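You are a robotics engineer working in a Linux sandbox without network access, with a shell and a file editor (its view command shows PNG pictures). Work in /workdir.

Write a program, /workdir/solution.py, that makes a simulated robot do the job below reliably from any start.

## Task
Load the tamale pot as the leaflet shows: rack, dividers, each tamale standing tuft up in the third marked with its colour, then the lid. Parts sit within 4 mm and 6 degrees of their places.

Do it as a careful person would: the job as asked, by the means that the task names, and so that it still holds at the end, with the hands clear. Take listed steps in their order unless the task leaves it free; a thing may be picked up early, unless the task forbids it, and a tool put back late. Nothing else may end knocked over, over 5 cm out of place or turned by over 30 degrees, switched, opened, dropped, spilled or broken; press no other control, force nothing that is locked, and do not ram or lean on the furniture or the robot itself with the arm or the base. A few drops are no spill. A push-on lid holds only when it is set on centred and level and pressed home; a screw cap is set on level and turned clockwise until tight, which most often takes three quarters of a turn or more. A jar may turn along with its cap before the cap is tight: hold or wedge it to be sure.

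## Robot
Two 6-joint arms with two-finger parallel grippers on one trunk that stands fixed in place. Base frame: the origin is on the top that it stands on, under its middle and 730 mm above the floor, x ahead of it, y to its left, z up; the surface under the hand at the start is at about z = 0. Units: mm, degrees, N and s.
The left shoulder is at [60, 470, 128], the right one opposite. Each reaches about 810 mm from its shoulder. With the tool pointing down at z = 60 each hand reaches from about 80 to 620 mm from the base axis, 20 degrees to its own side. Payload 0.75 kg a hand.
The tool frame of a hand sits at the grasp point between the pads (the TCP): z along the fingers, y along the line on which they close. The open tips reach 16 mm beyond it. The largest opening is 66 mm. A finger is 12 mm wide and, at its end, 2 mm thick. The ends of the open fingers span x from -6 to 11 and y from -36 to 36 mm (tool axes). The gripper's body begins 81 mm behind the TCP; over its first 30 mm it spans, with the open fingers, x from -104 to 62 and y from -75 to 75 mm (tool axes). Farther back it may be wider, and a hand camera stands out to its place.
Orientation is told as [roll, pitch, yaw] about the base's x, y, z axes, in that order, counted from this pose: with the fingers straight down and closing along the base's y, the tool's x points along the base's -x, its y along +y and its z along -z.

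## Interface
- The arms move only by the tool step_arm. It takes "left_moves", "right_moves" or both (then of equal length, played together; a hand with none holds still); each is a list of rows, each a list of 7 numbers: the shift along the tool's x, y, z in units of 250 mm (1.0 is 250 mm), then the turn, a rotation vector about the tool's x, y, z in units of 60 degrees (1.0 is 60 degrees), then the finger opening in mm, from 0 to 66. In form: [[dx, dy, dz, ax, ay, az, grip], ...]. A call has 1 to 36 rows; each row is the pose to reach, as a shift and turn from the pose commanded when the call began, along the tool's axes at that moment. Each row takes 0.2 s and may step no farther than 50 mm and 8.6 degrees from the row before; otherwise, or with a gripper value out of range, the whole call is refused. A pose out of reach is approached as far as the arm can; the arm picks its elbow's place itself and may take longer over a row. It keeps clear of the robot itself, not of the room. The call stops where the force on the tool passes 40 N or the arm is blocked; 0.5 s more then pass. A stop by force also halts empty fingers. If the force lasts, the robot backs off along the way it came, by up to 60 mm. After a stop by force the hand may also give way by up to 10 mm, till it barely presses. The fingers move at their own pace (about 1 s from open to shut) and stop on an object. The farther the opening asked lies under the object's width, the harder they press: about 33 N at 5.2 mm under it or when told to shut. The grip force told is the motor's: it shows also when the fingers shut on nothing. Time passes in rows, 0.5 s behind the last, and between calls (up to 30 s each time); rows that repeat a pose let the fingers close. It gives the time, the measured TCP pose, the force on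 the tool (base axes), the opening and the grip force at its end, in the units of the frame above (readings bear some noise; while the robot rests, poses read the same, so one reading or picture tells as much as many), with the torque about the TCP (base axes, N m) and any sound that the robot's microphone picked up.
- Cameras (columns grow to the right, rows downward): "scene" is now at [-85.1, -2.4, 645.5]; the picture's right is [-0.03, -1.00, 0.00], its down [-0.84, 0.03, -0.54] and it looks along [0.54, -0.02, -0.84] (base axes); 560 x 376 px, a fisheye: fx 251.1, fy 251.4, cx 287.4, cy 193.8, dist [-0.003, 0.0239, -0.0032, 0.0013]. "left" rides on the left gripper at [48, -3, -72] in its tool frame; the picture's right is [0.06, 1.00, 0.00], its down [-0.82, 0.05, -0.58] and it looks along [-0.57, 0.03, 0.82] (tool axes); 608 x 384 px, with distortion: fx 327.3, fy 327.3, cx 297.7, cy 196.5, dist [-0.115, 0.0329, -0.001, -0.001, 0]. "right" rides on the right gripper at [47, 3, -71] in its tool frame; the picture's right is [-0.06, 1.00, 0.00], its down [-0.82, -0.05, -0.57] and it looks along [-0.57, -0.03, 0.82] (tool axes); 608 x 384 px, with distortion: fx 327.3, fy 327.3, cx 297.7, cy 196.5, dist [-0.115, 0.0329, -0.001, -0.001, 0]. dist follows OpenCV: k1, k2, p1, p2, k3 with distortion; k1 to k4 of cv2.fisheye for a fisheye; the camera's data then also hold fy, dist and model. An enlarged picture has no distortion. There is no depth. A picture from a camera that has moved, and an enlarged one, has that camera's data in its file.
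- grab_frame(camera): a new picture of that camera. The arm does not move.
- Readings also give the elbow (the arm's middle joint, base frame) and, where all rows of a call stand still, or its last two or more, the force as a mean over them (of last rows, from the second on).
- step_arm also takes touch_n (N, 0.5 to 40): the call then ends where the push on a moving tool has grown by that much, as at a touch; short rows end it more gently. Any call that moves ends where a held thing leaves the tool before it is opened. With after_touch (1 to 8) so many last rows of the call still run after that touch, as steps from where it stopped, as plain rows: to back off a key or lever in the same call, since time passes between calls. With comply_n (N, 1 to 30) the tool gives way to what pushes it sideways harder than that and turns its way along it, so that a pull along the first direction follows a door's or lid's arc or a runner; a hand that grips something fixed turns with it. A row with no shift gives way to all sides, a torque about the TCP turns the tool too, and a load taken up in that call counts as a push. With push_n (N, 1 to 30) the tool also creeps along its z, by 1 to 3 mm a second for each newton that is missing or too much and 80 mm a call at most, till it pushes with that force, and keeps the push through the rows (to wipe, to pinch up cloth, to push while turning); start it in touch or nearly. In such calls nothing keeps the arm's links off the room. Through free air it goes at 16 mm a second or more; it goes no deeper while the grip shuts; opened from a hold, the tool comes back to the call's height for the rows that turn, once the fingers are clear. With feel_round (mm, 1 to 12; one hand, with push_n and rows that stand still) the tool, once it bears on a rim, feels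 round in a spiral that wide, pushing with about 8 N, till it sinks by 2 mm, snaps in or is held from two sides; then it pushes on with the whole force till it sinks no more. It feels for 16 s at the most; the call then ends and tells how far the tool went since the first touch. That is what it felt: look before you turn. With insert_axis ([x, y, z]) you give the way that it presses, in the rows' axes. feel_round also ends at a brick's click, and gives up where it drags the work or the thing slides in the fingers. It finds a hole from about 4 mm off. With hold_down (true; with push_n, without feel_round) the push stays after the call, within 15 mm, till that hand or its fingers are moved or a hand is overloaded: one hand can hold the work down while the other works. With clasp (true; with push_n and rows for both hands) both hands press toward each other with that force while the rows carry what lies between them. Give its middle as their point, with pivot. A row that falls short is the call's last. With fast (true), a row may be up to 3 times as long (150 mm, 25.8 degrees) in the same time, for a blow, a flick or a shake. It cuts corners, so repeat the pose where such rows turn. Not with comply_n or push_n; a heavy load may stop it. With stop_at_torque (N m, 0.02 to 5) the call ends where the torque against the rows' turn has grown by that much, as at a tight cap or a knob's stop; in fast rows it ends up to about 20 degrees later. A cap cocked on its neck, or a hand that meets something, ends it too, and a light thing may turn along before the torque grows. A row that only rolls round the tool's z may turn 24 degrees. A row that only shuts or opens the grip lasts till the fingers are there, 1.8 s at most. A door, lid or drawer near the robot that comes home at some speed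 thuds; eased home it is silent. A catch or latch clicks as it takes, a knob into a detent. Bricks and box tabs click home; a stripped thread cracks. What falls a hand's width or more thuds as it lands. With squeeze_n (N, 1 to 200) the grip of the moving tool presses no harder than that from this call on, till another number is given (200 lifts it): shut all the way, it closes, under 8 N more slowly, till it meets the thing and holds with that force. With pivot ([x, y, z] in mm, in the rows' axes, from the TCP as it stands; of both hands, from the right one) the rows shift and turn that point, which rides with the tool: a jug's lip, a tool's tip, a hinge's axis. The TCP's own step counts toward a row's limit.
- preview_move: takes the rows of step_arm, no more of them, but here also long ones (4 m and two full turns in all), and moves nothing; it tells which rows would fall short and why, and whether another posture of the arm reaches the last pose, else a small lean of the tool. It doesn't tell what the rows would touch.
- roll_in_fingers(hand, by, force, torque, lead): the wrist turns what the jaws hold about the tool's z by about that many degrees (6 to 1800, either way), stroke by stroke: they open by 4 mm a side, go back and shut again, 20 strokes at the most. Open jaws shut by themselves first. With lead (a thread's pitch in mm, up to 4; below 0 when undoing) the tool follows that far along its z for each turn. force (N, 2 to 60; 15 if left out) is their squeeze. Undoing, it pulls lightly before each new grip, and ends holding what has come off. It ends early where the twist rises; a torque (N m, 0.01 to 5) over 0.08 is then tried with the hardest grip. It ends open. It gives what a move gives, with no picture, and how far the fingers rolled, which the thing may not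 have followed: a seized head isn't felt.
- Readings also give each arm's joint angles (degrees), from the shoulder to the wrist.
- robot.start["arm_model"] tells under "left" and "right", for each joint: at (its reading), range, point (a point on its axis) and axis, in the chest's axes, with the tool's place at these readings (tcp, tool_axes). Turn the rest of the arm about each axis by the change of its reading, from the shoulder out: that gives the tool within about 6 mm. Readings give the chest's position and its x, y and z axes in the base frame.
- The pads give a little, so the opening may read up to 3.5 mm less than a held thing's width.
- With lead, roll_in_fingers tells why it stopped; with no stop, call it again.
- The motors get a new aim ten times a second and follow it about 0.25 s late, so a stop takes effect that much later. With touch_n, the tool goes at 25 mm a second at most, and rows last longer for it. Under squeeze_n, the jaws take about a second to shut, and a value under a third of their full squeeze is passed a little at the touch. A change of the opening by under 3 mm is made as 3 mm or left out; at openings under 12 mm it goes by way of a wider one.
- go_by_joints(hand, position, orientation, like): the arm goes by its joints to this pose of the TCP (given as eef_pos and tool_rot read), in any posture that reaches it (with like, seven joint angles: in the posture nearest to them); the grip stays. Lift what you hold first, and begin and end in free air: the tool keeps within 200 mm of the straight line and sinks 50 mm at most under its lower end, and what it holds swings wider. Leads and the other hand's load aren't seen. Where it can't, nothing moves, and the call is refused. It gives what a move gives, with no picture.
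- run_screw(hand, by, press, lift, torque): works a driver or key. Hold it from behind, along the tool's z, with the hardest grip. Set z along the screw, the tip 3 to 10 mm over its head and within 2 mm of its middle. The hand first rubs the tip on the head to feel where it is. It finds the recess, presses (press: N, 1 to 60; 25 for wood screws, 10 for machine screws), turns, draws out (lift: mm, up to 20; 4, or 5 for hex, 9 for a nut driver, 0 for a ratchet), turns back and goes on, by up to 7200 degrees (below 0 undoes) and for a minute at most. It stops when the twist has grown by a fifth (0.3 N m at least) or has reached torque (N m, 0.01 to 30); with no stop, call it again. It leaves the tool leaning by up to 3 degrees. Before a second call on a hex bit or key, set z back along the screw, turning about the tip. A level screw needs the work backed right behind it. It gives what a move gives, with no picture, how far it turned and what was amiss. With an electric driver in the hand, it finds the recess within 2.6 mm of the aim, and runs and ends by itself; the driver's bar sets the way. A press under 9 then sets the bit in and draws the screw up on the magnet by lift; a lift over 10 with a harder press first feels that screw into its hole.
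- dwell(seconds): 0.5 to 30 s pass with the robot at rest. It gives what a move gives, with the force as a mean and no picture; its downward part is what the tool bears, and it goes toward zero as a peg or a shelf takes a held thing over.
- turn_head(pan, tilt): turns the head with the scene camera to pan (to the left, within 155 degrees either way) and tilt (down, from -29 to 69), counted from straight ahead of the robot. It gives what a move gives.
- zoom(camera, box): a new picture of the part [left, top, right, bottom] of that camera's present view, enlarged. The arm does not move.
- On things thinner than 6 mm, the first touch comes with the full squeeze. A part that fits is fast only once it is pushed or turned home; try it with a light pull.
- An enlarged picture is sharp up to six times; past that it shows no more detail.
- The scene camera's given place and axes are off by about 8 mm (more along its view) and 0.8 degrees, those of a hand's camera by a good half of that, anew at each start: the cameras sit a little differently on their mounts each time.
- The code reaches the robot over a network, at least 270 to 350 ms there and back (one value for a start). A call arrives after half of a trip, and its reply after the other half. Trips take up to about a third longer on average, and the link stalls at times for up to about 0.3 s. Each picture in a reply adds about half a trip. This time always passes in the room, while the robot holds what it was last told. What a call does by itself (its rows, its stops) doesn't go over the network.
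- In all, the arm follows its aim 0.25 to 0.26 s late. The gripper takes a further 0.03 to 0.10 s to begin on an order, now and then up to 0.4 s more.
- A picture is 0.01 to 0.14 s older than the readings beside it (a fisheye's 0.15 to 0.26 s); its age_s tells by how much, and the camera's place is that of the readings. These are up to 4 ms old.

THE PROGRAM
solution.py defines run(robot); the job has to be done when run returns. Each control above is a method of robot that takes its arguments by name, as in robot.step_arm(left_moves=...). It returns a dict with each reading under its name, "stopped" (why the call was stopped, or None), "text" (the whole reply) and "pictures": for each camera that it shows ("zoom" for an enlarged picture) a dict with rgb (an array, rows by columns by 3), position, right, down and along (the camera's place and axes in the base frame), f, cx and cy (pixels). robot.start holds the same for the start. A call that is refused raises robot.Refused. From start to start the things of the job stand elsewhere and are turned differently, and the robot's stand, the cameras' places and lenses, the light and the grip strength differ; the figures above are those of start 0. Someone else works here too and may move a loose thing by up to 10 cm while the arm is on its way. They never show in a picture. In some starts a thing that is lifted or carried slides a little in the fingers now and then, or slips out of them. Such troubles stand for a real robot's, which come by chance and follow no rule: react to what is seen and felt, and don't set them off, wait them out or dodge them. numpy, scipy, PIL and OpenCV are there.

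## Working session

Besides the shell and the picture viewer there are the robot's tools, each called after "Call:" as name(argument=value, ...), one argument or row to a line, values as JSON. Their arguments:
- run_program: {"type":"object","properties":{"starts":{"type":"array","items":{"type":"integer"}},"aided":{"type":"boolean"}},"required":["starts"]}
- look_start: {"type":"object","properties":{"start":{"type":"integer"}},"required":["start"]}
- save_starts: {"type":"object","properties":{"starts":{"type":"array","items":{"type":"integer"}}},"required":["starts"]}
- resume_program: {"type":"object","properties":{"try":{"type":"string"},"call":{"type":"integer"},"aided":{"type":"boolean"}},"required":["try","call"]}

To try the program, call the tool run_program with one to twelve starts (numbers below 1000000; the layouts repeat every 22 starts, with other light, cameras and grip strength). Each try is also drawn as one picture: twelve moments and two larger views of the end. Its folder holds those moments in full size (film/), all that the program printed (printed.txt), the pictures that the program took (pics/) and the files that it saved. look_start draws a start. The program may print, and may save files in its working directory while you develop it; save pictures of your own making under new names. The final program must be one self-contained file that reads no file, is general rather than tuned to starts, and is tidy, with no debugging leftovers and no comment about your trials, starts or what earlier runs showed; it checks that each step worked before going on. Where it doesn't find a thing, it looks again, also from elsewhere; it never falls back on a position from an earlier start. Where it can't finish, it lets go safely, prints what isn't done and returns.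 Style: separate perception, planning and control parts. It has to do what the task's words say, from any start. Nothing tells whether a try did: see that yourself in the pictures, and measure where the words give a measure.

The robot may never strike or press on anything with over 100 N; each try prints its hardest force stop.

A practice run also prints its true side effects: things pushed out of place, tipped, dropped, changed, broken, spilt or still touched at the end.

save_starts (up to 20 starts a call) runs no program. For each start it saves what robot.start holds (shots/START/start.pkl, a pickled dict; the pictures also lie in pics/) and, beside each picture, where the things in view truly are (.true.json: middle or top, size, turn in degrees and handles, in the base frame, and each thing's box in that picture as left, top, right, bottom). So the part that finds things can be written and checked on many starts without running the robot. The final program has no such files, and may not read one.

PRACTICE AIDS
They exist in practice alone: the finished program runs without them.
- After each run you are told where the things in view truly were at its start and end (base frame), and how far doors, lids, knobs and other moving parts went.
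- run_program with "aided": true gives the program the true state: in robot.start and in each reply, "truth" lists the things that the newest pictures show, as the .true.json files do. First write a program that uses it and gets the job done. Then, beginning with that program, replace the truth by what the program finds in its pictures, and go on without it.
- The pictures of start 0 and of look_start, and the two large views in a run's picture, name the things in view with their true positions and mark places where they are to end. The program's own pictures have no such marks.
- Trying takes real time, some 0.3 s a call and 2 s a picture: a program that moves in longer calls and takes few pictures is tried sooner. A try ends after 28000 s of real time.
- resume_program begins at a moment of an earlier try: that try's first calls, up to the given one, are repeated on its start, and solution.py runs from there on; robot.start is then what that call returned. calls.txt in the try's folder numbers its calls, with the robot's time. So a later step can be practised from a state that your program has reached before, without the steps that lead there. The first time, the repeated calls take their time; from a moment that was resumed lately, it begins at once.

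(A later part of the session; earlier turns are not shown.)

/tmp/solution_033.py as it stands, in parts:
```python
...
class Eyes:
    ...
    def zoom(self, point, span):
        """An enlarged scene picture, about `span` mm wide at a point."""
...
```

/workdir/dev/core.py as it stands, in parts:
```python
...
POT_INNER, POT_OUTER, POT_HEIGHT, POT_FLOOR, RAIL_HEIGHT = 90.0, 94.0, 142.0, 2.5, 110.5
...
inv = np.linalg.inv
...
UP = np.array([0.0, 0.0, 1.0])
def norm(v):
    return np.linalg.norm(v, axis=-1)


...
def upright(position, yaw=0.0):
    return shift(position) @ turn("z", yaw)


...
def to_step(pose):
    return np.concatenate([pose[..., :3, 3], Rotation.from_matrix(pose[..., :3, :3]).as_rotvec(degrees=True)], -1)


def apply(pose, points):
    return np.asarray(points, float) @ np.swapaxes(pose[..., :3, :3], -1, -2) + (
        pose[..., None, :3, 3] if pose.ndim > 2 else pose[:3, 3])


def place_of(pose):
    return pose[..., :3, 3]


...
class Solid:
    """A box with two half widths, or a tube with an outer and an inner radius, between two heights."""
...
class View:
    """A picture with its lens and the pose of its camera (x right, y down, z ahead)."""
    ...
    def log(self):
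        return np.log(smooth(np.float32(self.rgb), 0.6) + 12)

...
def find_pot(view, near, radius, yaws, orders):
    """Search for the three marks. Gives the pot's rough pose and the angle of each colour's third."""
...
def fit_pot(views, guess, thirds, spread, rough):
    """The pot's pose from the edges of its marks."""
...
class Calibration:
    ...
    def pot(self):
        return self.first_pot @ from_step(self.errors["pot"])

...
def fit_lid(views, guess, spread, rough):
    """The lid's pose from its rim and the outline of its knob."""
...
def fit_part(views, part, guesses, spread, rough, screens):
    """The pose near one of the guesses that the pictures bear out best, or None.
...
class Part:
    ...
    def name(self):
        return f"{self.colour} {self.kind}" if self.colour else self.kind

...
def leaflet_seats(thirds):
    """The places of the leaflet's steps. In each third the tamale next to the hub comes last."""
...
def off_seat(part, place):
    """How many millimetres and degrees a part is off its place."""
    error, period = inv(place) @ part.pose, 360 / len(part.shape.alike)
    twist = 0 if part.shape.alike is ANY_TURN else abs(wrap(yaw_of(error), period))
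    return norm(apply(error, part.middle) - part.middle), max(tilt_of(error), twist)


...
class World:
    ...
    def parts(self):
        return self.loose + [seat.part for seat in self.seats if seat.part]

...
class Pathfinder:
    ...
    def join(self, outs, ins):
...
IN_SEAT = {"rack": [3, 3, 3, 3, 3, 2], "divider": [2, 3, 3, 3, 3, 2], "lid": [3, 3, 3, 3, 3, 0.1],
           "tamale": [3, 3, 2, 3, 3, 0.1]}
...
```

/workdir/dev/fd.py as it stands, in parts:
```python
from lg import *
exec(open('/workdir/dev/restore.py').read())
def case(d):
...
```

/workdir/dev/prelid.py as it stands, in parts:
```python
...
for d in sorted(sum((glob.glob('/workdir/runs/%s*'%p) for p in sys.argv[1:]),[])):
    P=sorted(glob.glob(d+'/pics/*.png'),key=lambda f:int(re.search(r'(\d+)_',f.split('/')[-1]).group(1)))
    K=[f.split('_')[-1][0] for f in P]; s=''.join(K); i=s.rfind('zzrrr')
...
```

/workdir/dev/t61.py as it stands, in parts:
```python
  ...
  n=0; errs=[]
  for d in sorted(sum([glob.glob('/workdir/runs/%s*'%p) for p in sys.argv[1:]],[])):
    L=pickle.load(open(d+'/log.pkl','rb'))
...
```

View /tmp/m.png

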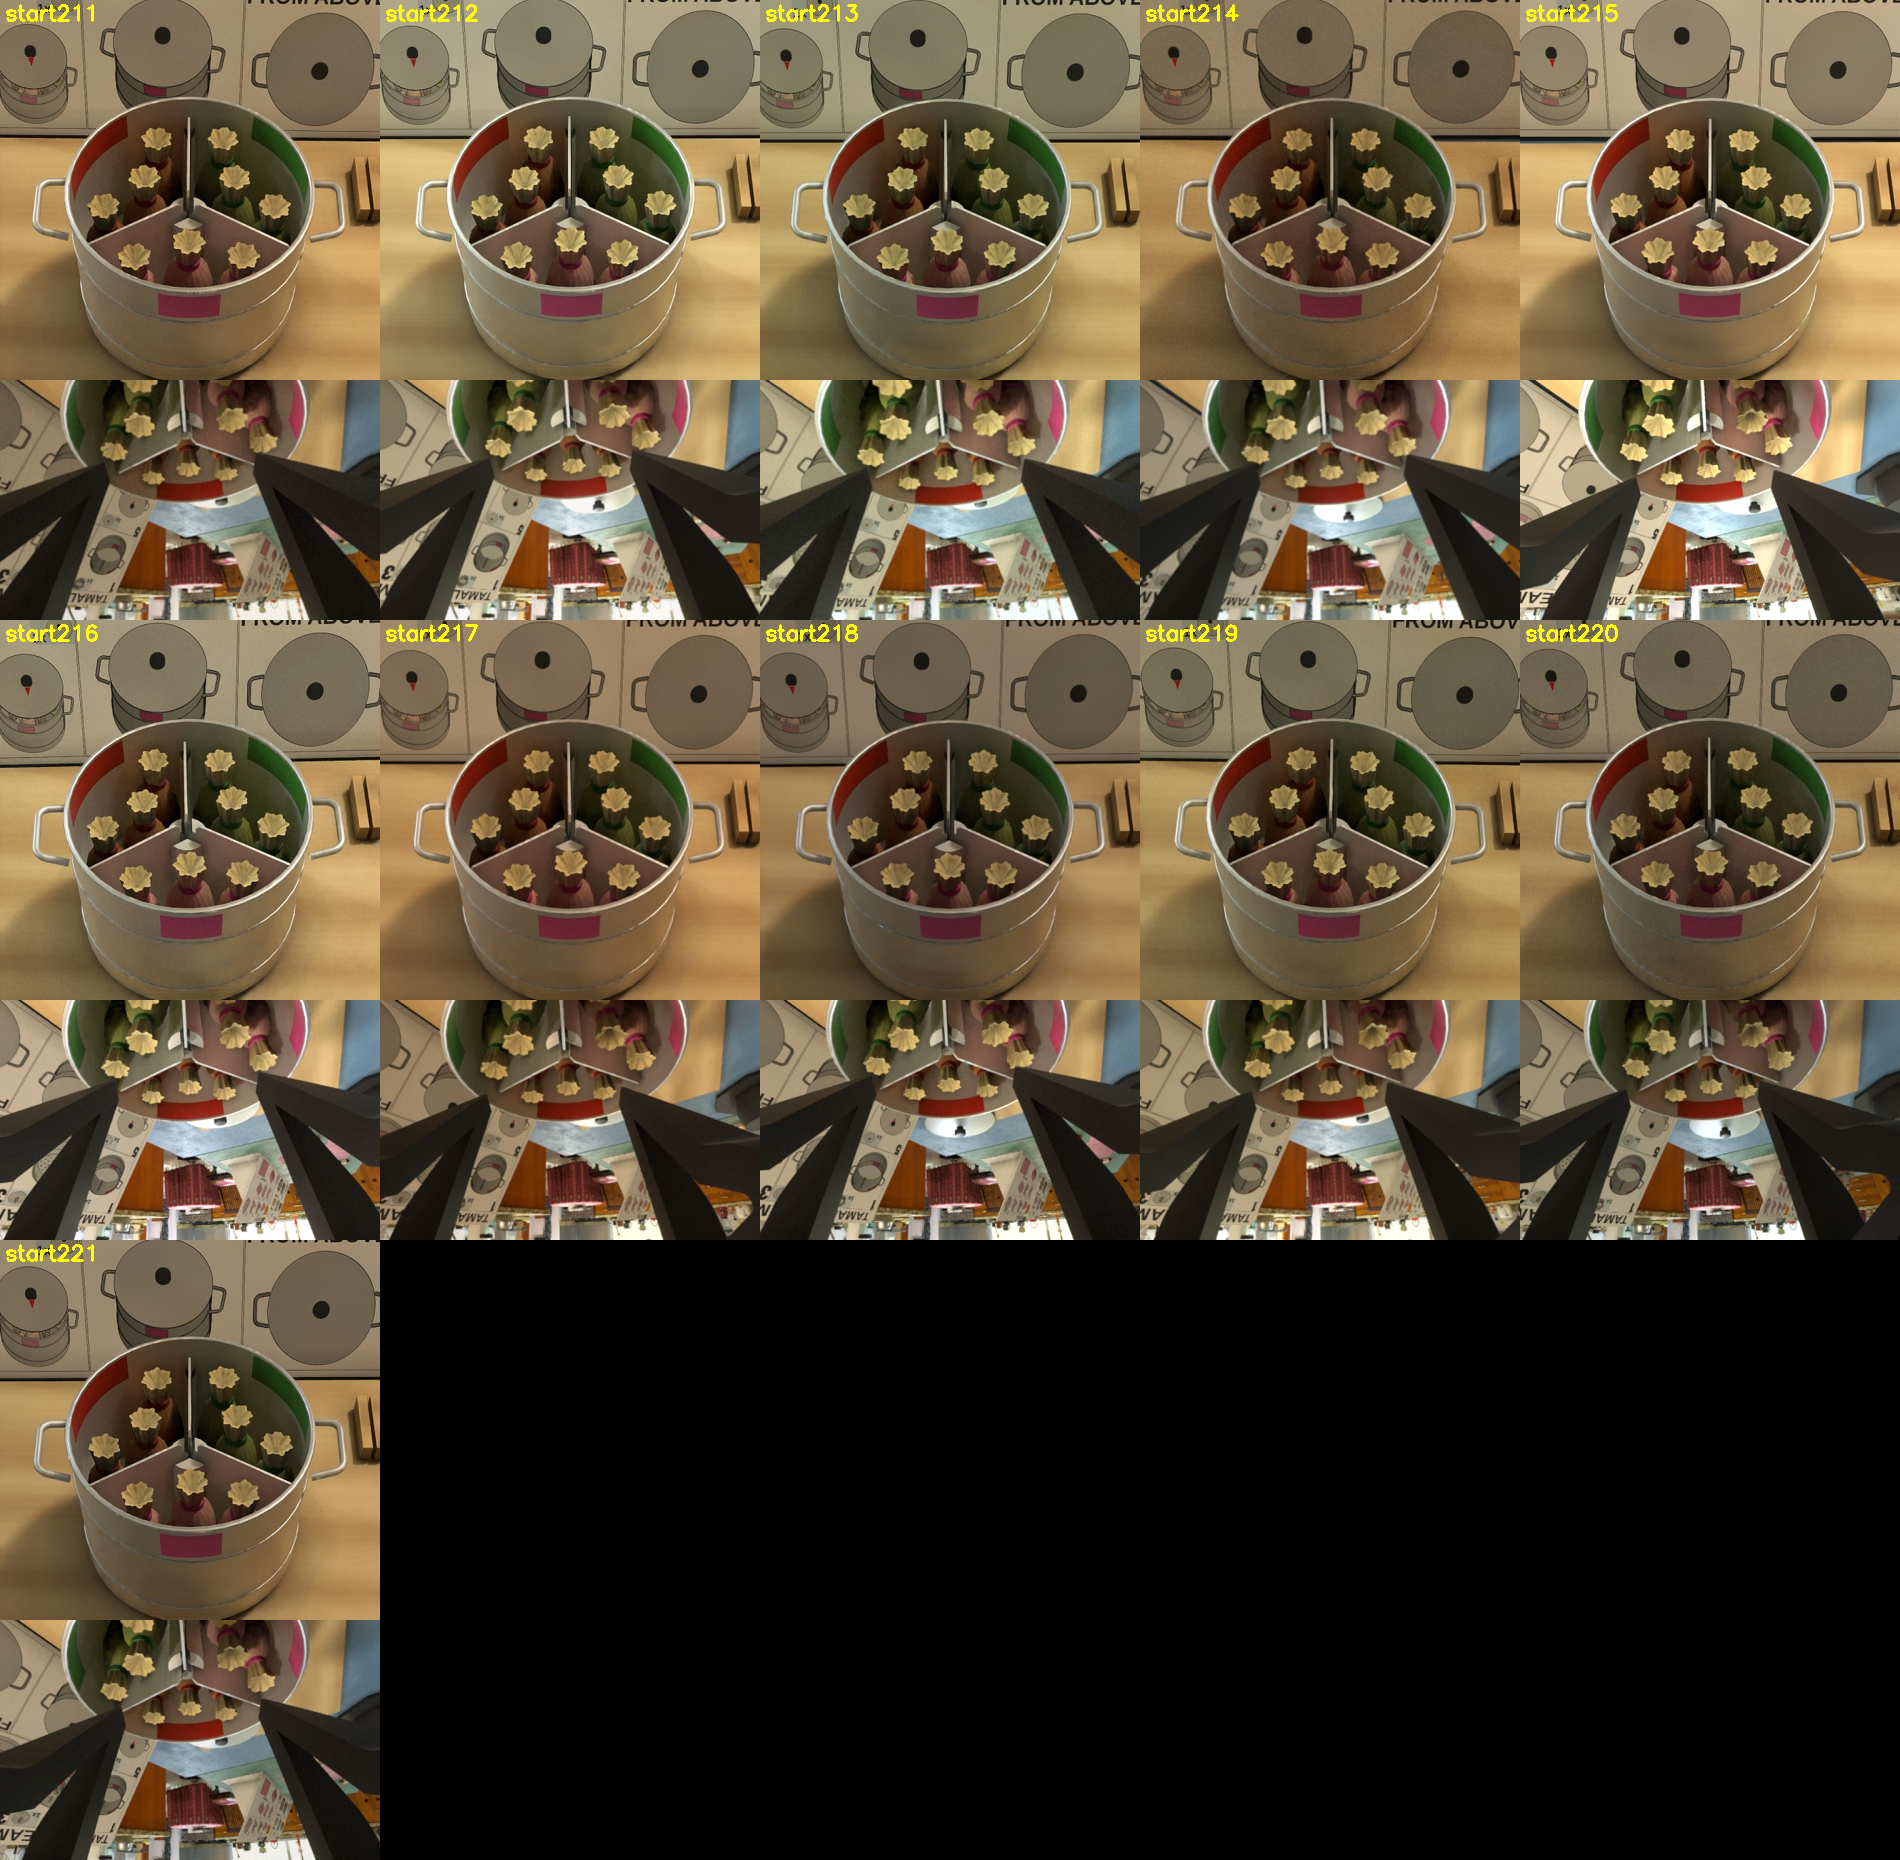

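View /workdir/runs/034_start219/film.png

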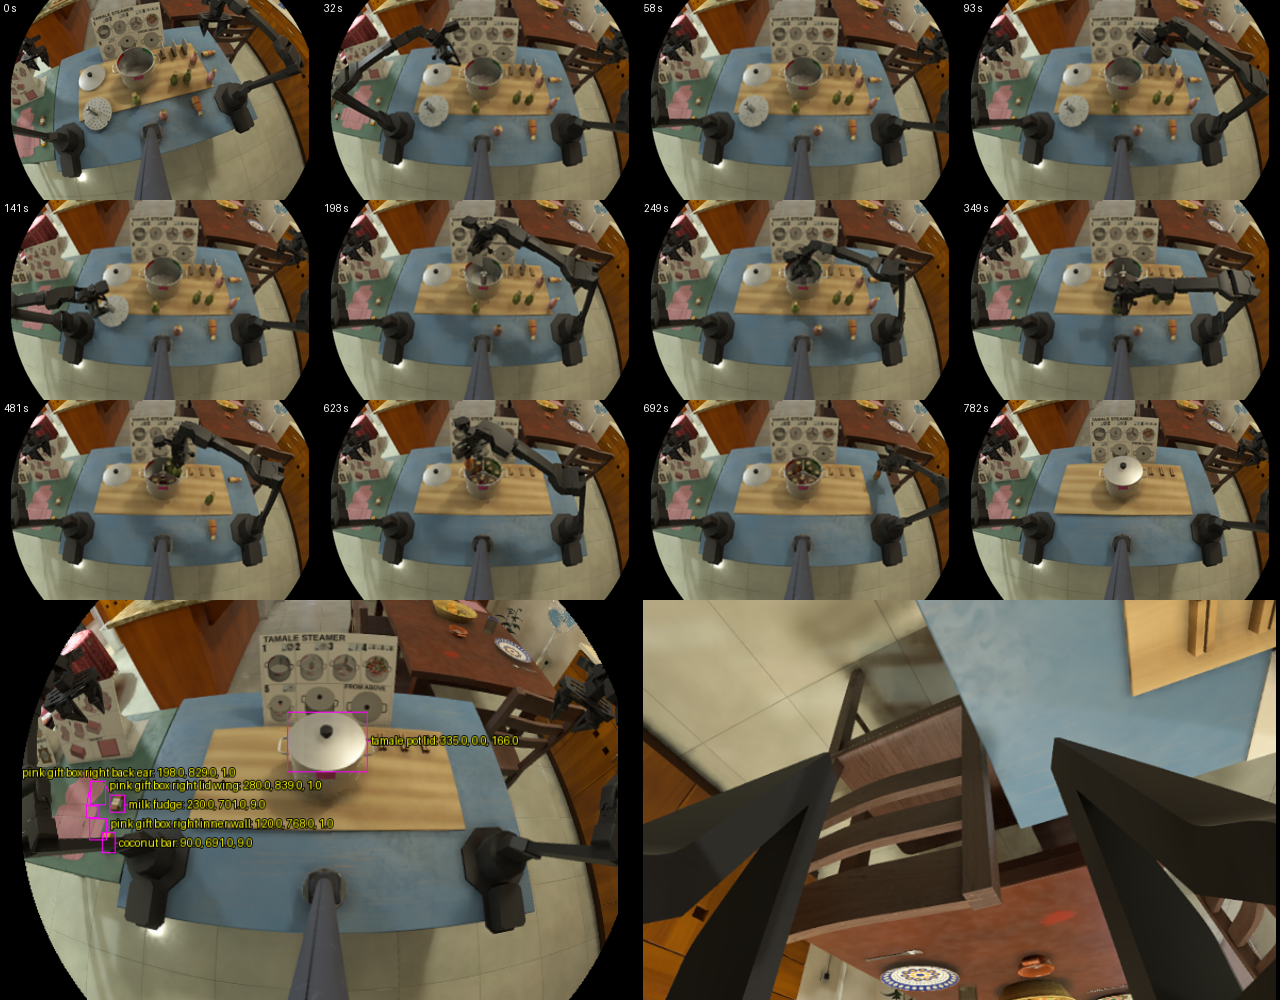

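```bash
cd /workdir; export OMP_NUM_THREADS=1; ls runs/034_start219/pics | tail -8; f=$(ls runs/034_start219/pics/*zoom.json | tail -1); cat $f | head -c 900; echo; f=$(ls runs/034_start219/pics/*right.json | tail -1); cat $f | head -c 900
```

```text
555_left.json
555_left.png
561_left.json
561_left.png
564_zoom.json
564_zoom.png
565_zoom.json
565_zoom.png
{"position": [-93.4, -0.0, 637.7], "right": [-0.0012, -1.0, 0.0], "down": [-0.8984, 0.001, -0.4391], "along": [0.4391, -0.0005, -0.8984], "f": 1244.0, "cx": 287.4, "cy": 597.3, "age_s": 0.207}
{"position": [275.2, -16.6, 293.1], "right": [0.3152, 0.9407, 0.1261], "down": [0.737, -0.3263, 0.592], "along": [0.598, -0.0936, -0.796], "f": 327.3, "cx": 297.7, "cy": 196.5, "fy": 327.3, "dist": [-0.115, 0.0329, -0.001, -0.001, 0], "model": "radial", "age_s": 0.043}
```

```bash
cd /workdir; export OMP_NUM_THREADS=1; cat > dev/measure.py <<'E'
import sys,glob,re,json,cv2,numpy as np
sys.path.insert(0,'/workdir/dev')
from core import *
np.set_printoptions(suppress=True,linewidth=200,precision=1)
TH=dict(pink=180,red=60,green=-60); P0=upright([332,-2,9],0)
def load(f):
    p=json.load(open(f[:-4]+'.json')); p['rgb']=cv2.imread(f)[...,::-1].copy()
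    k=f.split('_')[-1][:-4]; return View('scene' if k in('zoom','scene') else k,p)
def potfit(v):
    g=find_pot(v,place_of(P0),60,np.arange(-12,13,3),[TH])[0]
    if g is None: g=P0
    return fit_pot([v],g,TH,[20,20,20,5,5,5],8)
worst=[]
for d in sorted(sum((glob.glob('/workdir/runs/%s*'%p) for p in sys.argv[1:]),[])):
    P=sorted(glob.glob(d+'/pics/*.png'),key=lambda f:int(re.search(r'(\d+)_',f.split('/')[-1]).group(1)))
    s=''.join(f.split('_')[-1][0] for f in P); i=s.rfind('zzrrr')
    first=load(P[s.index('z')]); f0=potfit(first); corr=P0@inv(f0.pose)
    V=[load(f) for f in P[i+1:i+5]]; keep=[]
    for v in V:
        if v.camera=='scene':
            v.pose=corr@v.pose; f=fit_pot([v],P0,TH,[3,3,.05,.01,.01,2],6); moved=to_step(inv(P0)@f.pose)[[0,1,5]]; potnow=f.pose
        else: f=potfit(v)
        if f.support>30: v.pose=P0@inv(f.pose)@v.pose; keep.append(v)
    seats=leaflet_seats(TH); parts=[Part(t.kind,P0@t.pose,t.colour) for t in seats[:-1]]
    st=[Solid(P0,0,POT_HEIGHT,outer=POT_OUTER,inner=POT_INNER)]; out=[]
    for p in parts[1:]:
        place=p.pose; scr=st+[x for q in parts if q is not p for x in q.solids]
        pose=fit_part(keep,p,[place],IN_SEAT[p.kind],6,scr)
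        out.append((np.nan,np.nan) if pose is None else off_seat(Part(p.kind,pose,p.colour),place))
    out=np.array(out)
    v=load(P[-1]); v.pose=corr@v.pose; L=potnow@seats[-1].pose
    lid=off_seat(Part('lid',fit_lid([v],L,[3,3,1,3,3,.1],6).pose),L)
    print(d[-3:],len(keep),'pot moved',moved,'div',out[:3].max(0),'tam',out[3:,0],'deg %.1f'%out[3:,1].max(),'lid',np.array(lid),flush=True)
E
python3 dev/measure.py 033 034
```

```text
200 4 pot moved [ 0.1 -0.   0. ] div [2.  0.8] tam [2.5 0.2 1.7 1.7 2.2 2.  2.1 1.7 1.8] deg 1.4 lid [1.1 0.1]
201 4 pot moved [-0.4 -0.  -0.2] div [3.3 0.9] tam [1.4 1.4 1.3 1.3 1.5 1.2 3.1 1.4 2.1] deg 3.6 lid [1.3 0.1]
202 4 pot moved [0.1 0.3 0. ] div [3.4 3.2] tam [1.1 nan 2.9 3.5 1.3 1.8 nan 0.6 1.5] deg nan lid [0.8 0.1]
203 4 pot moved [ 0.1 -0.2 -0.2] div [1.5 2.6] tam [1.3 2.  1.  2.2 3.1 1.3 2.4 2.  0.9] deg 2.8 lid [0.8 0.1]
204 4 pot moved [ 0.1 -0.  -0. ] div [4.  1.7] tam [2.4 nan 1.9 2.5 2.3 1.8 nan 1.4 nan] deg nan lid [3.1 0.1]
205 4 pot moved [-0.2  0.1  0.1] div [4.3 3. ] tam [3.2 1.6 1.  1.  2.8 1.  3.2 1.9 3. ] deg 1.9 lid [0.7 0.1]
206 4 pot moved [-1.   2.7  0.5] div [1.5 1.6] tam [1.7 2.  1.7 1.7 0.9 2.2 1.6 2.4 1.6] deg 0.7 lid [2.2 0.1]
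207 4 pot moved [ 0.2  0.3 -0. ] div [3.6 3.9] tam [1.5 nan 1.3 1.5 3.7 1.7 1.  0.9 2.2] deg nan lid [1.1 0.1]
208 4 pot moved [-0.3 -0.2  0.2] div [3.9 3. ] tam [2.7 1.  0.8 1.  2.5 0.6 1.1 1.5 2.4] deg 1.1 lid [1.7 0.1]
209 4 pot moved [-0.6  0.4 -0.1] div [5.3 1.1] tam [2.3 nan 1.7 2.2 2.  1.8 nan 1.4 0.5] deg nan lid [1.  0.1]
210 4 pot moved [ 0.1  0.2 -0. ] div [3.4 4.2] tam [1.1 nan 1.1 1.7 1.8 1.6 nan 1.9 2. ] deg nan lid [0.7 0.1]
211 4 pot moved [0.  0.1 0. ] div [1.3 1.5] tam [3.  1.3 1.  1.9 2.6 1.7 2.  1.5 1.1] deg 1.1 lid [1.1 0.1]
212 4 pot moved [0.4 0.8 0.2] div [2.3 2. ] tam [1.9 nan 1.2 1.  2.1 1.6 2.9 1.1 2. ] deg nan lid [0.9 0.1]
213 4 pot moved [-0.2 -0.2  0.2] div [5.  3.2] tam [3.5 nan 1.2 1.1 0.9 2.  nan 1.1 2.5] deg nan lid [1.4 0.1]
214 4 pot moved [-0.1  0.2 -0.1] div [3.5 2.5] tam [1.4 nan 1.2 2.1 3.  2.5 1.5 0.8 0.5] deg nan lid [1.1 0.1]
215 4 pot moved [ 0.1  1.3 -0.5] div [3.7 2.9] tam [2.7 nan 0.9 3.  1.  0.9 nan 2.  0.9] deg nan lid [1.2 0.1]
216 4 pot moved [0.6 0.9 0.4] div [1.8 2.3] tam [nan 0.9 1.5 0.4 1.4 1.6 1.9 3.3 0.7] deg nan lid [0.6 0.1]
217 4 pot moved [-0.5 -0.   0.2] div [4.5 2.1] tam [1.8 1.4 1.6 2.3 2.3 1.8 1.2 1.5 1.5] deg 1.0 lid [1.5 0.1]
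218 4 pot moved [-0.2 -0.3 -0. ] div [2.5 1.3] tam [1.5 1.9 3.5 1.2 1.4 1.1 1.  2.2 1. ] deg 1.2 lid [1.3 0.1]
219 4 pot moved [ 1.6  1.5 -0.3] div [2.7 1.6] tam [0.7 1.2 1.  2.2 1.2 1.7 2.4 2.6 2.3] deg 1.2 lid [0.9 0.1]
220 4 pot moved [0.3 0.3 0. ] div [2.6 1.7] tam [0.9 1.1 1.5 2.8 1.7 1.8 1.6 1.4 0.5] deg 1.3 lid [0.6 0.1]
221 4 pot moved [-0.   0.   0.1] div [3.7 2.1] tam [1.9 nan 2.5 1.5 1.7 3.6 nan 1.3 2.9] deg nan lid [0.8 0.1]
```

```bash
cd /workdir; export OMP_NUM_THREADS=1; python3 dev/measure.py 032; python3 - <<'E'
import glob,re
for n in (204,205,209,213,217):
    d=glob.glob('/workdir/runs/03[34]_start%d'%n)[0]
    L=[l.split() for l in open(d+'/calls.txt')]
    k=[i for i,l in enumerate(L) if 'zoom' in l]
    pairs=[i for i in k if i+1 in k and i+2 not in k and i-1 not in k]
    print(d,len(L),[' '.join(L[i+1]) for i in pairs][-3:])
E
```

```text
156 4 pot moved [0.4 0.6 0.5] div [4.9 2.2] tam [2.7 nan 2.5 1.9 1.8 1.6 0.8 2.5 0.3] deg nan lid [0.9 0.1]
157 4 pot moved [ 0.3  0.2 -0.1] div [1.9 1. ] tam [2.5 1.9 2.2 1.7 2.8 1.6 1.5 2.3 2.1] deg 2.2 lid [1.3 0.1]
172 4 pot moved [ 0.  -0.   0.2] div [4.7 3. ] tam [2.2 nan 2.3 2.4 1.5 3.  nan 1.5 2.4] deg nan lid [1.7 0.1]
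173 4 pot moved [-0.1 -0.   0.1] div [3.3 1.5] tam [1.1 0.8 1.2 2.2 3.6 1.8 1.5 2.6 1.8] deg 1.6 lid [1.3 0. ]
174 4 pot moved [ 0.   0.2 -0.1] div [3.2 3.5] tam [0.5 2.4 1.2 1.1 1.9 2.8 nan nan 1.2] deg nan lid [1.  0.1]
175 4 pot moved [ 0.2  0.1 -0.1] div [3.2 1.8] tam [1.1 nan 0.7 2.3 1.4 1.9 nan 3.  2.1] deg nan lid [1.2 0.1]
176 4 pot moved [-0.1 -0.1 -0. ] div [6.1 6.9] tam [4.8 nan 1.  2.9 3.1 3.2 nan 2.  0.9] deg nan lid [2.4 0.1]
177 4 pot moved [ 0.2 -0.1 -0. ] div [3.3 4.2] tam [2.6 nan 1.1 3.5 2.2 3.4 nan 3.2 1.4] deg nan lid [0.8 0.1]
178 4 pot moved [ 3.5 -0.4  0.5] div [4.5 1.4] tam [1.6 1.8 1.1 2.6 1.8 1.8 1.8 2.6 2.7] deg 1.8 lid [1.5 0.1]
179 4 pot moved [ 0.   0.1 -0. ] div [2.1 1.2] tam [1.7 0.8 2.7 2.7 1.9 1.6 2.1 3.5 2.3] deg 1.0 lid [0.9 0.1]
180 4 pot moved [ 0.7  0.2 -0.5] div [1.2 1.7] tam [2.6 0.9 1.2 3.4 1.5 1.7 2.4 1.2 1.5] deg 1.2 lid [0.9 0.1]
181 4 pot moved [ 0.1  1.  -0.6] div [2.5 0.7] tam [2.2 1.5 1.8 1.  2.5 2.9 0.9 1.6 2.1] deg 1.5 lid [1.  0.1]
/workdir/runs/033_start204 540 ['468 720.9 s zoom', '491 764.1 s zoom', '540 833.4 s zoom']
/workdir/runs/033_start205 539 ['502 772.9 s zoom', '539 834.8 s zoom']
/workdir/runs/033_start209 602 ['450 690.2 s zoom', '567 879.3 s zoom', '602 939.7 s zoom']
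/workdir/runs/034_start213 702 ['622 988.4 s zoom', '666 1057.2 s zoom', '702 1118.2 s zoom']
/workdir/runs/034_start217 657 ['583 932.2 s zoom', '622 996.6 s zoom', '657 1056.1 s zoom']
```

```bash
cd /workdir; cmp solution.py /tmp/solution_033.py && cp solution.py dev/final_solution.py && cat > solution.py <<'E'
import json
def run(robot):
    seen = {}
    for r in (robot.grab_frame(camera="scene"), robot.zoom(camera="scene", box=[220, 50, 360, 190])):
        for t in r.get("truth") or []:
            seen[t["name"], tuple(t["centre"])] = t
    json.dump(list(seen.values()), open("truth.json", "w"))
E
```

```text
(no output)
```

Call:
resume_program(
  try="033_start209",
  call=567,
  aided=true,
)

```text
start 209: the program ran to its end; ended at 881 s after 2 calls; force stops 0; side effects: none; picture: runs/035_start209/film.png
truly, at the start (base frame, mm): steaming rack middle [177.0, 242.0, 61.0], turned -83.0 degrees; divider middle [447.0, -170.0, 58.0], turned 0.0 degrees; divider middle [447.0, -240.0, 58.0], turned 0.0 degrees; divider middle [447.0, -310.0, 58.0], turned 0.0 degrees; green tamale middle [94.0, -174.0, 50.0], turned 96.0 degrees; green tamale middle [259.0, -207.0, 59.0], turned -98.0 degrees; green tamale middle [272.0, -312.0, 59.0], turned 4.0 degrees; red tamale middle [74.0, -306.0, 50.0], turned 85.0 degrees; red tamale middle [449.0, -472.0, 20.0], turned -2.0 degrees; pink tamale middle [271.0, -378.0, 59.0], turned 98.0 degrees; pink tamale middle [201.0, -380.0, 59.0], turned 124.0 degrees; pink tamale middle [353.0, -274.0, 59.0], turned -155.0 degrees; tamale pot lid middle [420.0, 290.0, 31.0], turned -90.0 degrees; milk fudge middle [230.0, 701.0, 9.0], turned 176.0 degrees; tamale pot middle [332.0,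 -2.0, 80.0], turned -90.0 degrees; steamer board middle [337.0, -2.0, 14.0], turned -90.0 degrees
truly, at the end (base frame, mm): steaming rack middle [330.0, -2.0, 67.0], turned -91.0 degrees; divider middle [308.0, -42.0, 88.0], turned 60.0 degrees; divider middle [308.0, 39.0, 88.0], turned 119.0 degrees; divider middle [378.0, -1.0, 88.0], turned 0.0 degrees; green tamale middle [350.0, -37.0, 89.0], turned 61.0 degrees; green tamale middle [324.0, -68.0, 89.0], turned -64.0 degrees; green tamale middle [390.0, -29.0, 89.0], turned -16.0 degrees; red tamale middle [325.0, 64.0, 89.0], turned 21.0 degrees; red tamale middle [350.0, 33.0, 89.0], turned 103.0 degrees; red tamale middle [390.0, 23.0, 89.0], turned 145.0 degrees; pink tamale middle [281.0, 37.0, 89.0], turned 175.0 degrees; pink tamale middle [289.0, -2.0, 89.0], turned 144.0 degrees; pink tamale middle [279.0, -41.0, 89.0], turned -140.0 degrees; tamale pot lid middle [420.0, 290.0, 31.0], turned -90.0 degrees; milk fudge middle [230.0, 701.0, 9.0], turned 176.0 degrees; coconut bar middle [90.0, 691.0, 9.0], turned -175.0 degrees
truly, parts that move: pink gift box right inner wall turns from 90 (shut) to 0 (open) degrees: 0 at the start, 0 to 0 on the way, 0 at the end
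```

Call:
resume_program(
  try="034_start213",
  call=666,
  aided=true,
)

```text
start 213: the program ran to its end; ended at 1059 s after 2 calls; force stops 0; side effects: none; picture: runs/036_start213/film.png
truly, at the start (base frame, mm): steaming rack middle [249.0, 213.0, 63.0], turned -90.0 degrees; divider middle [447.0, -170.0, 58.0], turned 0.0 degrees; divider middle [447.0, -240.0, 58.0], turned 0.0 degrees; divider middle [447.0, -310.0, 58.0], turned 0.0 degrees; green tamale middle [262.0, -268.0, 59.0], turned 159.0 degrees; green tamale middle [197.0, -77.0, 59.0], turned 136.0 degrees; green tamale middle [71.0, -136.0, 20.0], turned 90.0 degrees; red tamale middle [174.0, -240.0, 59.0], turned 13.0 degrees; red tamale middle [466.0, 90.0, 59.0], turned -77.0 degrees; red tamale middle [274.0, -476.0, 20.0], turned 0.0 degrees; pink tamale middle [174.0, -324.0, 59.0], turned 164.0 degrees; pink tamale middle [203.0, -478.0, 19.0], turned -5.0 degrees; pink tamale middle [376.0, -476.0, 19.0], turned -176.0 degrees; tamale pot lid middle [420.0, 290.0, 31.0], turned -90.0 degrees; milk fudge middle [230.0, 701.0, 9.0], turned 176.0 degrees; tamale pot middle [332.0, -2.0, 80.0], turned -90.0 degrees
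truly, at the end (base frame, mm): steaming rack middle [331.0, -2.0, 67.0], turned -90.0 degrees; divider middle [309.0, -42.0, 88.0], turned 61.0 degrees; divider middle [309.0, 38.0, 88.0], turned 120.0 degrees; divider middle [379.0, -2.0, 88.0], turned 0.0 degrees; green tamale middle [392.0, -28.0, 89.0], turned 139.0 degrees; green tamale middle [325.0, -68.0, 89.0], turned 148.0 degrees; green tamale middle [351.0, -39.0, 89.0], turned -100.0 degrees; red tamale middle [325.0, 64.0, 89.0], turned 4.0 degrees; red tamale middle [393.0, 24.0, 89.0], turned -47.0 degrees; red tamale middle [352.0, 32.0, 89.0], turned 93.0 degrees; pink tamale middle [277.0, 37.0, 89.0], turned -136.0 degrees; pink tamale middle [292.0, -2.0, 89.0], turned 156.0 degrees; pink tamale middle [280.0, -41.0, 89.0], turned -142.0 degrees; tamale pot lid middle [420.0, 290.0, 31.0], turned -90.0 degrees; milk fudge middle [230.0, 701.0, 9.0], turned 176.0 degrees; coconut bar middle [90.0, 691.0, 9.0], turned -175.0 degrees
```

Call:
resume_program(
  try="034_start217",
  call=622,
  aided=true,
)

```text
start 217: the program ran to its end; ended at 998 s after 2 calls; force stops 0; side effects: none; picture: runs/037_start217/film.png
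truly, at the start (base frame, mm): steaming rack middle [249.0, 213.0, 63.0], turned -90.0 degrees; divider middle [447.0, -170.0, 58.0], turned 0.0 degrees; divider middle [447.0, -240.0, 58.0], turned 0.0 degrees; divider middle [447.0, -310.0, 58.0], turned 0.0 degrees; green tamale middle [173.0, 72.0, 59.0], turned -4.0 degrees; green tamale middle [6.0, -263.0, 50.0], turned -138.0 degrees; green tamale middle [254.0, -327.0, 59.0], turned -150.0 degrees; red tamale middle [90.0, -54.0, 50.0], turned 115.0 degrees; red tamale middle [483.0, -113.0, 59.0], turned 88.0 degrees; red tamale middle [342.0, -312.0, 59.0], turned 145.0 degrees; pink tamale middle [94.0, -297.0, 50.0], turned -152.0 degrees; pink tamale middle [82.0, 105.0, 50.0], turned 44.0 degrees; pink tamale middle [287.0, -470.0, 20.0], turned 1.0 degrees; tamale pot lid middle [420.0, 290.0, 31.0], turned -90.0 degrees; milk fudge middle [230.0, 701.0, 9.0], turned 176.0 degrees; coconut bar middle [90.0, 691.0, 9.0], turned -175.0 degrees
truly, at the end (base frame, mm): steaming rack middle [332.0, -3.0, 67.0], turned -90.0 degrees; divider middle [308.0, -43.0, 88.0], turned 59.0 degrees; divider middle [309.0, 37.0, 88.0], turned 121.0 degrees; divider middle [377.0, -2.0, 88.0], turned 1.0 degrees; green tamale middle [324.0, -67.0, 89.0], turned 7.0 degrees; green tamale middle [352.0, -38.0, 89.0], turned -105.0 degrees; green tamale middle [390.0, -29.0, 89.0], turned -169.0 degrees; red tamale middle [391.0, 23.0, 89.0], turned -115.0 degrees; red tamale middle [325.0, 61.0, 89.0], turned 86.0 degrees; red tamale middle [351.0, 32.0, 89.0], turned 175.0 degrees; pink tamale middle [278.0, 35.0, 89.0], turned -111.0 degrees; pink tamale middle [278.0, -42.0, 89.0], turned 45.0 degrees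; pink tamale middle [290.0, -3.0, 89.0], turned -166.0 degrees; tamale pot lid middle [420.0, 290.0, 31.0], turned -90.0 degrees; milk fudge middle [230.0, 701.0, 9.0], turned 176.0 degrees; coconut bar middle [90.0, 691.0, 9.0], turned -175.0 degrees
```

Call:
resume_program(
  try="033_start205",
  call=502,
  aided=true,
)

```text
start 205: the program ran to its end; ended at 774 s after 2 calls; force stops 0; side effects: none; picture: runs/038_start205/film.png
truly, at the start (base frame, mm): steaming rack middle [249.0, 213.0, 63.0], turned -90.0 degrees; divider middle [447.0, -170.0, 58.0], turned 0.0 degrees; divider middle [447.0, -240.0, 58.0], turned 0.0 degrees; divider middle [447.0, -310.0, 58.0], turned 0.0 degrees; green tamale middle [118.0, -203.0, 50.0], turned 110.0 degrees; green tamale middle [189.0, -120.0, 59.0], turned 58.0 degrees; green tamale middle [118.0, -307.0, 50.0], turned -89.0 degrees; red tamale middle [265.0, -468.0, 20.0], turned -180.0 degrees; red tamale middle [350.0, -196.0, 59.0], turned -160.0 degrees; red tamale middle [443.0, -375.0, 59.0], turned -148.0 degrees; pink tamale middle [66.0, -77.0, 50.0], turned 46.0 degrees; pink tamale middle [82.0, 70.0, 19.0], turned -88.0 degrees; pink tamale middle [318.0, -292.0, 59.0], turned -10.0 degrees; tamale pot lid middle [492.0, 359.0, 31.0], turned 71.0 degrees; milk fudge middle [230.0, 701.0, 9.0], turned 176.0 degrees; coconut bar middle [90.0, 691.0, 9.0], turned -175.0 degrees
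truly, at the end (base frame, mm): steaming rack middle [332.0, -2.0, 67.0], turned -89.0 degrees; divider middle [309.0, -42.0, 88.0], turned 59.0 degrees; divider middle [308.0, 41.0, 88.0], turned 121.0 degrees; divider middle [380.0, -1.0, 88.0], turned 0.0 degrees; green tamale middle [352.0, -40.0, 89.0], turned 92.0 degrees; green tamale middle [324.0, -68.0, 89.0], turned 69.0 degrees; green tamale middle [391.0, -28.0, 89.0], turned -148.0 degrees; red tamale middle [351.0, 33.0, 89.0], turned -47.0 degrees; red tamale middle [322.0, 64.0, 89.0], turned -160.0 degrees; red tamale middle [392.0, 24.0, 89.0], turned -78.0 degrees; pink tamale middle [279.0, -40.0, 89.0], turned 108.0 degrees; pink tamale middle [292.0, -1.0, 89.0], turned 23.0 degrees; pink tamale middle [275.0, 37.0, 89.0], turned 61.0 degrees; tamale pot lid middle [492.0, 359.0, 31.0], turned 71.0 degrees; milk fudge middle [230.0, 701.0, 9.0], turned 176.0 degrees; coconut bar middle [90.0, 691.0, 9.0], turned -175.0 degrees
```

Call:
resume_program(
  try="033_start204",
  call=491,
  aided=true,
)

```text
start 204: the program ran to its end; ended at 766 s after 2 calls; force stops 0; side effects: none; picture: runs/039_start204/film.png
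truly, at the start (base frame, mm): steaming rack middle [177.0, 282.0, 58.0], turned -31.0 degrees; divider middle [447.0, -170.0, 58.0], turned 0.0 degrees; divider middle [447.0, -240.0, 58.0], turned 0.0 degrees; divider middle [447.0, -310.0, 58.0], turned 0.0 degrees; green tamale middle [32.0, -87.0, 50.0], turned -80.0 degrees; green tamale middle [248.0, -253.0, 59.0], turned -43.0 degrees; green tamale middle [266.0, -376.0, 59.0], turned 165.0 degrees; red tamale middle [73.0, -274.0, 19.0], turned 90.0 degrees; red tamale middle [467.0, 88.0, 59.0], turned -157.0 degrees; red tamale middle [445.0, -379.0, 59.0], turned -138.0 degrees; pink tamale middle [199.0, -354.0, 59.0], turned -171.0 degrees; pink tamale middle [182.0, 51.0, 59.0], turned -51.0 degrees; pink tamale middle [363.0, -386.0, 59.0], turned -96.0 degrees; tamale pot lid middle [420.0, 290.0, 31.0], turned -90.0 degrees; milk fudge middle [230.0, 701.0, 9.0], turned 176.0 degrees; coconut bar middle [90.0, 691.0, 9.0], turned -175.0 degrees
truly, at the end (base frame, mm): steaming rack middle [333.0, -2.0, 67.0], turned -90.0 degrees; divider middle [309.0, -44.0, 88.0], turned 59.0 degrees; divider middle [310.0, 39.0, 88.0], turned 121.0 degrees; divider middle [378.0, -2.0, 88.0], turned 0.0 degrees; green tamale middle [350.0, -39.0, 89.0], turned 171.0 degrees; green tamale middle [325.0, -70.0, 89.0], turned -13.0 degrees; green tamale middle [390.0, -29.0, 89.0], turned 166.0 degrees; red tamale middle [353.0, 35.0, 89.0], turned 64.0 degrees; red tamale middle [390.0, 23.0, 89.0], turned -127.0 degrees; red tamale middle [324.0, 63.0, 89.0], turned -108.0 degrees; pink tamale middle [290.0, -3.0, 89.0], turned -152.0 degrees; pink tamale middle [278.0, 37.0, 89.0], turned -21.0 degrees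; pink tamale middle [278.0, -40.0, 89.0], turned -75.0 degrees; tamale pot lid middle [342.0, 260.0, 31.0], turned -90.0 degrees; milk fudge middle [230.0, 701.0, 9.0], turned 176.0 degrees; coconut bar middle [90.0, 691.0, 9.0], turned -175.0 degrees
```

```bash
cd /workdir; cp dev/final_solution.py solution.py; cmp solution.py runs/034_start221/solution.py && echo restored; ls -d runs/03[5-9]* runs/04* 2>/dev/null; find runs -name truth.json
```

```text
restored
runs/035_start209
runs/036_start213
runs/037_start217
runs/038_start205
runs/039_start204
runs/037_start217/truth.json
runs/039_start204/truth.json
runs/035_start209/truth.json
runs/036_start213/truth.json
runs/038_start205/truth.json
```

```bash
cd /workdir; python3 - <<'E'
import sys,glob,json,numpy as np
sys.path.insert(0,'dev')
from core import *
np.set_printoptions(suppress=True,linewidth=200,precision=1)
for f in sorted(glob.glob('runs/03[5-9]*/truth.json')):
    T=json.load(open(f)); pot=[t for t in T if t['name']=='tamale pot']
    p=pot[0] if pot else dict(centre=[332,-2,80],yaw=-90)
    P=upright([*p['centre'][:2],9],p['yaw']+90); e=[];tl=[]
    for s in leaflet_seats(dict(pink=180,red=60,green=-60))[:-1]:
        c=place_of(P@s.pose); C=[t for t in T if t['name'].endswith(s.name)]
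        t=min(C,key=lambda t:norm(c[:2]-t['centre'][:2])); e.append(norm(c[:2]-t['centre'][:2])); tl.append(t['tilt'])
    print(f[9:17],'pot seen' if pot else 'pot nominal',p['centre'],np.array(e),'max tilt',max(tl))
E
cmp solution.py runs/034_start221/solution.py && echo final-in-place; python3 dev/unused.py | head -1; awk 'length>120' solution.py | wc -l; grep -n -i 'truth\|pickle\|open(\|start [0-9]\|debug' solution.py
```

```text
start209 pot nominal [332, -2, 80] [2.  1.4 0.6 0.9 2.  0.1 2.6 2.7 0.7 2.2 0.9 2.4 2.2] max tilt 0
start213 pot nominal [332, -2, 80] [1.  0.  0.9 0.9 2.  1.  0.4 0.8 0.7 1.  0.7 0.5 2.3] max tilt 0
start217 pot nominal [332, -2, 80] [1.  2.  1.8 0.6 2.3 1.4 1.9 1.9 2.4 1.6 0.8 2.4 1. ] max tilt 0
start205 pot nominal [332, -2, 80] [0.  1.4 2.4 0.9 4.  1.  1.1 0.5 2.7 1.2 0.9 1.3 3. ] max tilt 0
start204 pot nominal [332, -2, 80] [1.  1.  1.5 1.4 1.  1.5 1.9 2.7 0.8 2.2 2.6 2.4 3. ] max tilt 0
final-in-place
unused: ['_', '__init__']
0
```

```bash
cd /workdir; export OMP_NUM_THREADS=1; cat > dev/bias.py <<'E'
import sys, glob, pickle, numpy as np
sys.path.insert(0, '/workdir/dev')
from core import *
np.set_printoptions(suppress=True, linewidth=200, precision=1)
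E=[];M=[];N=[]
seats = leaflet_seats(dict(pink=180, red=60, green=-60))[4:-1]
for pre in sys.argv[1:]:
  for d in sorted(glob.glob('/workdir/runs/%s*' % pre)):
    try: L = pickle.load(open(d + '/log.pkl', 'rb'))
    except Exception: continue
    V = [v for v in L['views'] if v['truth']]
    ex = [f for f in L['fits'] if f['caller'] == 'examine' and f['kind'] == 'tamale']
    if not V or len(ex)<9 or 'Done' not in open(d+'/printed.txt').read(): continue
    last = ex[-1]; T = {}
    for i in last['views']:
        for t in L['views'][i]['truth']: T[(t['name'], tuple(t['centre']))] = t
    T = list(T.values())
    p = [t for v in V for t in v['truth'] if t['name'] == 'tamale pot' and v['n'] <= last['n']][-1]
    P = upright([*p['centre'][:2], 9], p['yaw'] + 90); e=[];m=[]
    for s,f in zip(seats,ex[-9:]):
        c = place_of(P @ s.pose); C = [t for t in T if t['name'] == s.name]
        t = min(C, key=lambda t: norm(c[:2] - t['centre'][:2])); e.append(t['centre'][:2]-c[:2])
        m.append((apply(f['pose'],50*UP)-apply(f['guess'],50*UP))[:2])
    E.append(e);M.append(m);N.append(d[-12:])
E=np.array(E);M=np.array(M); pickle.dump((E,M,N),open('/tmp/bias.pkl','wb'))
print(len(E),'runs')
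for k,s in enumerate(seats): print(s.name[:5],place_of(s.pose)[:2],'true mean',E[:,k].mean(0),'sd',E[:,k].std(0),'max %.1f'%norm(E[:,k]).max(),'| seen mean',M[:,k].mean(0),'seen-true sd',(M-E)[:,k].std(0))
w=norm(E).max(1); print(np.sort(w)[::-1][:16]); print('unbiased',np.sort(norm(E-E.mean(0)).max(1))[::-1][:16])
E
timeout 550 python3 dev/bias.py 025 027 028 029 030 032
```

```text
37 runs
pink  [-53.  39.] true mean [-0.1  0.1] sd [1.6 0.9] max 3.2 | seen mean [-0.1  0.2] seen-true sd [0.4 0.6]
pink  [-53. -39.] true mean [-0.  -0.1] sd [1. 1.] max 3.1 | seen mean [-0.2 -0.2] seen-true sd [0.5 0.6]
pink  [-40.4   0. ] true mean [-0.3 -0.3] sd [1.1 1.1] max 3.0 | seen mean [-0.4 -0.1] seen-true sd [0.4 0.5]
red t [60.3 26.3] true mean [-0.8 -0.5] sd [1.4 1. ] max 3.3 | seen mean [-1.  -0.5] seen-true sd [0.4 0.4]
red t [-7.3 65.4] true mean [-0.7  0.5] sd [1.1 0.9] max 2.9 | seen mean [-1.1  0.1] seen-true sd [0.4 0.5]
red t [20.2 35. ] true mean [-0.8 -0.5] sd [0.9 0.8] max 2.8 | seen mean [-1.  -0.9] seen-true sd [0.3 0.4]
green [ -7.3 -65.4] true mean [ 0.1 -0.4] sd [1.1 0.9] max 2.8 | seen mean [-0.1 -0. ] seen-true sd [0.7 0.5]
green [ 60.3 -26.3] true mean [-1.4  0.1] sd [1.2 0.9] max 3.3 | seen mean [-1.4  0.2] seen-true sd [0.7 0.6]
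green [ 20.2 -35. ] true mean [-0.6 -0.6] sd [0.8 1. ] max 2.4 | seen mean [-0.6 -0.6] seen-true sd [0.5 0.5]
[3.3 3.3 3.3 3.3 3.2 3.1 3.1 3.1 3.  3.  2.9 2.8 2.8 2.8 2.8 2.8]
unbiased [4.1 3.3 3.3 3.2 3.2 3.1 3.1 3.1 2.9 2.8 2.7 2.7 2.7 2.6 2.5 2.5]
```

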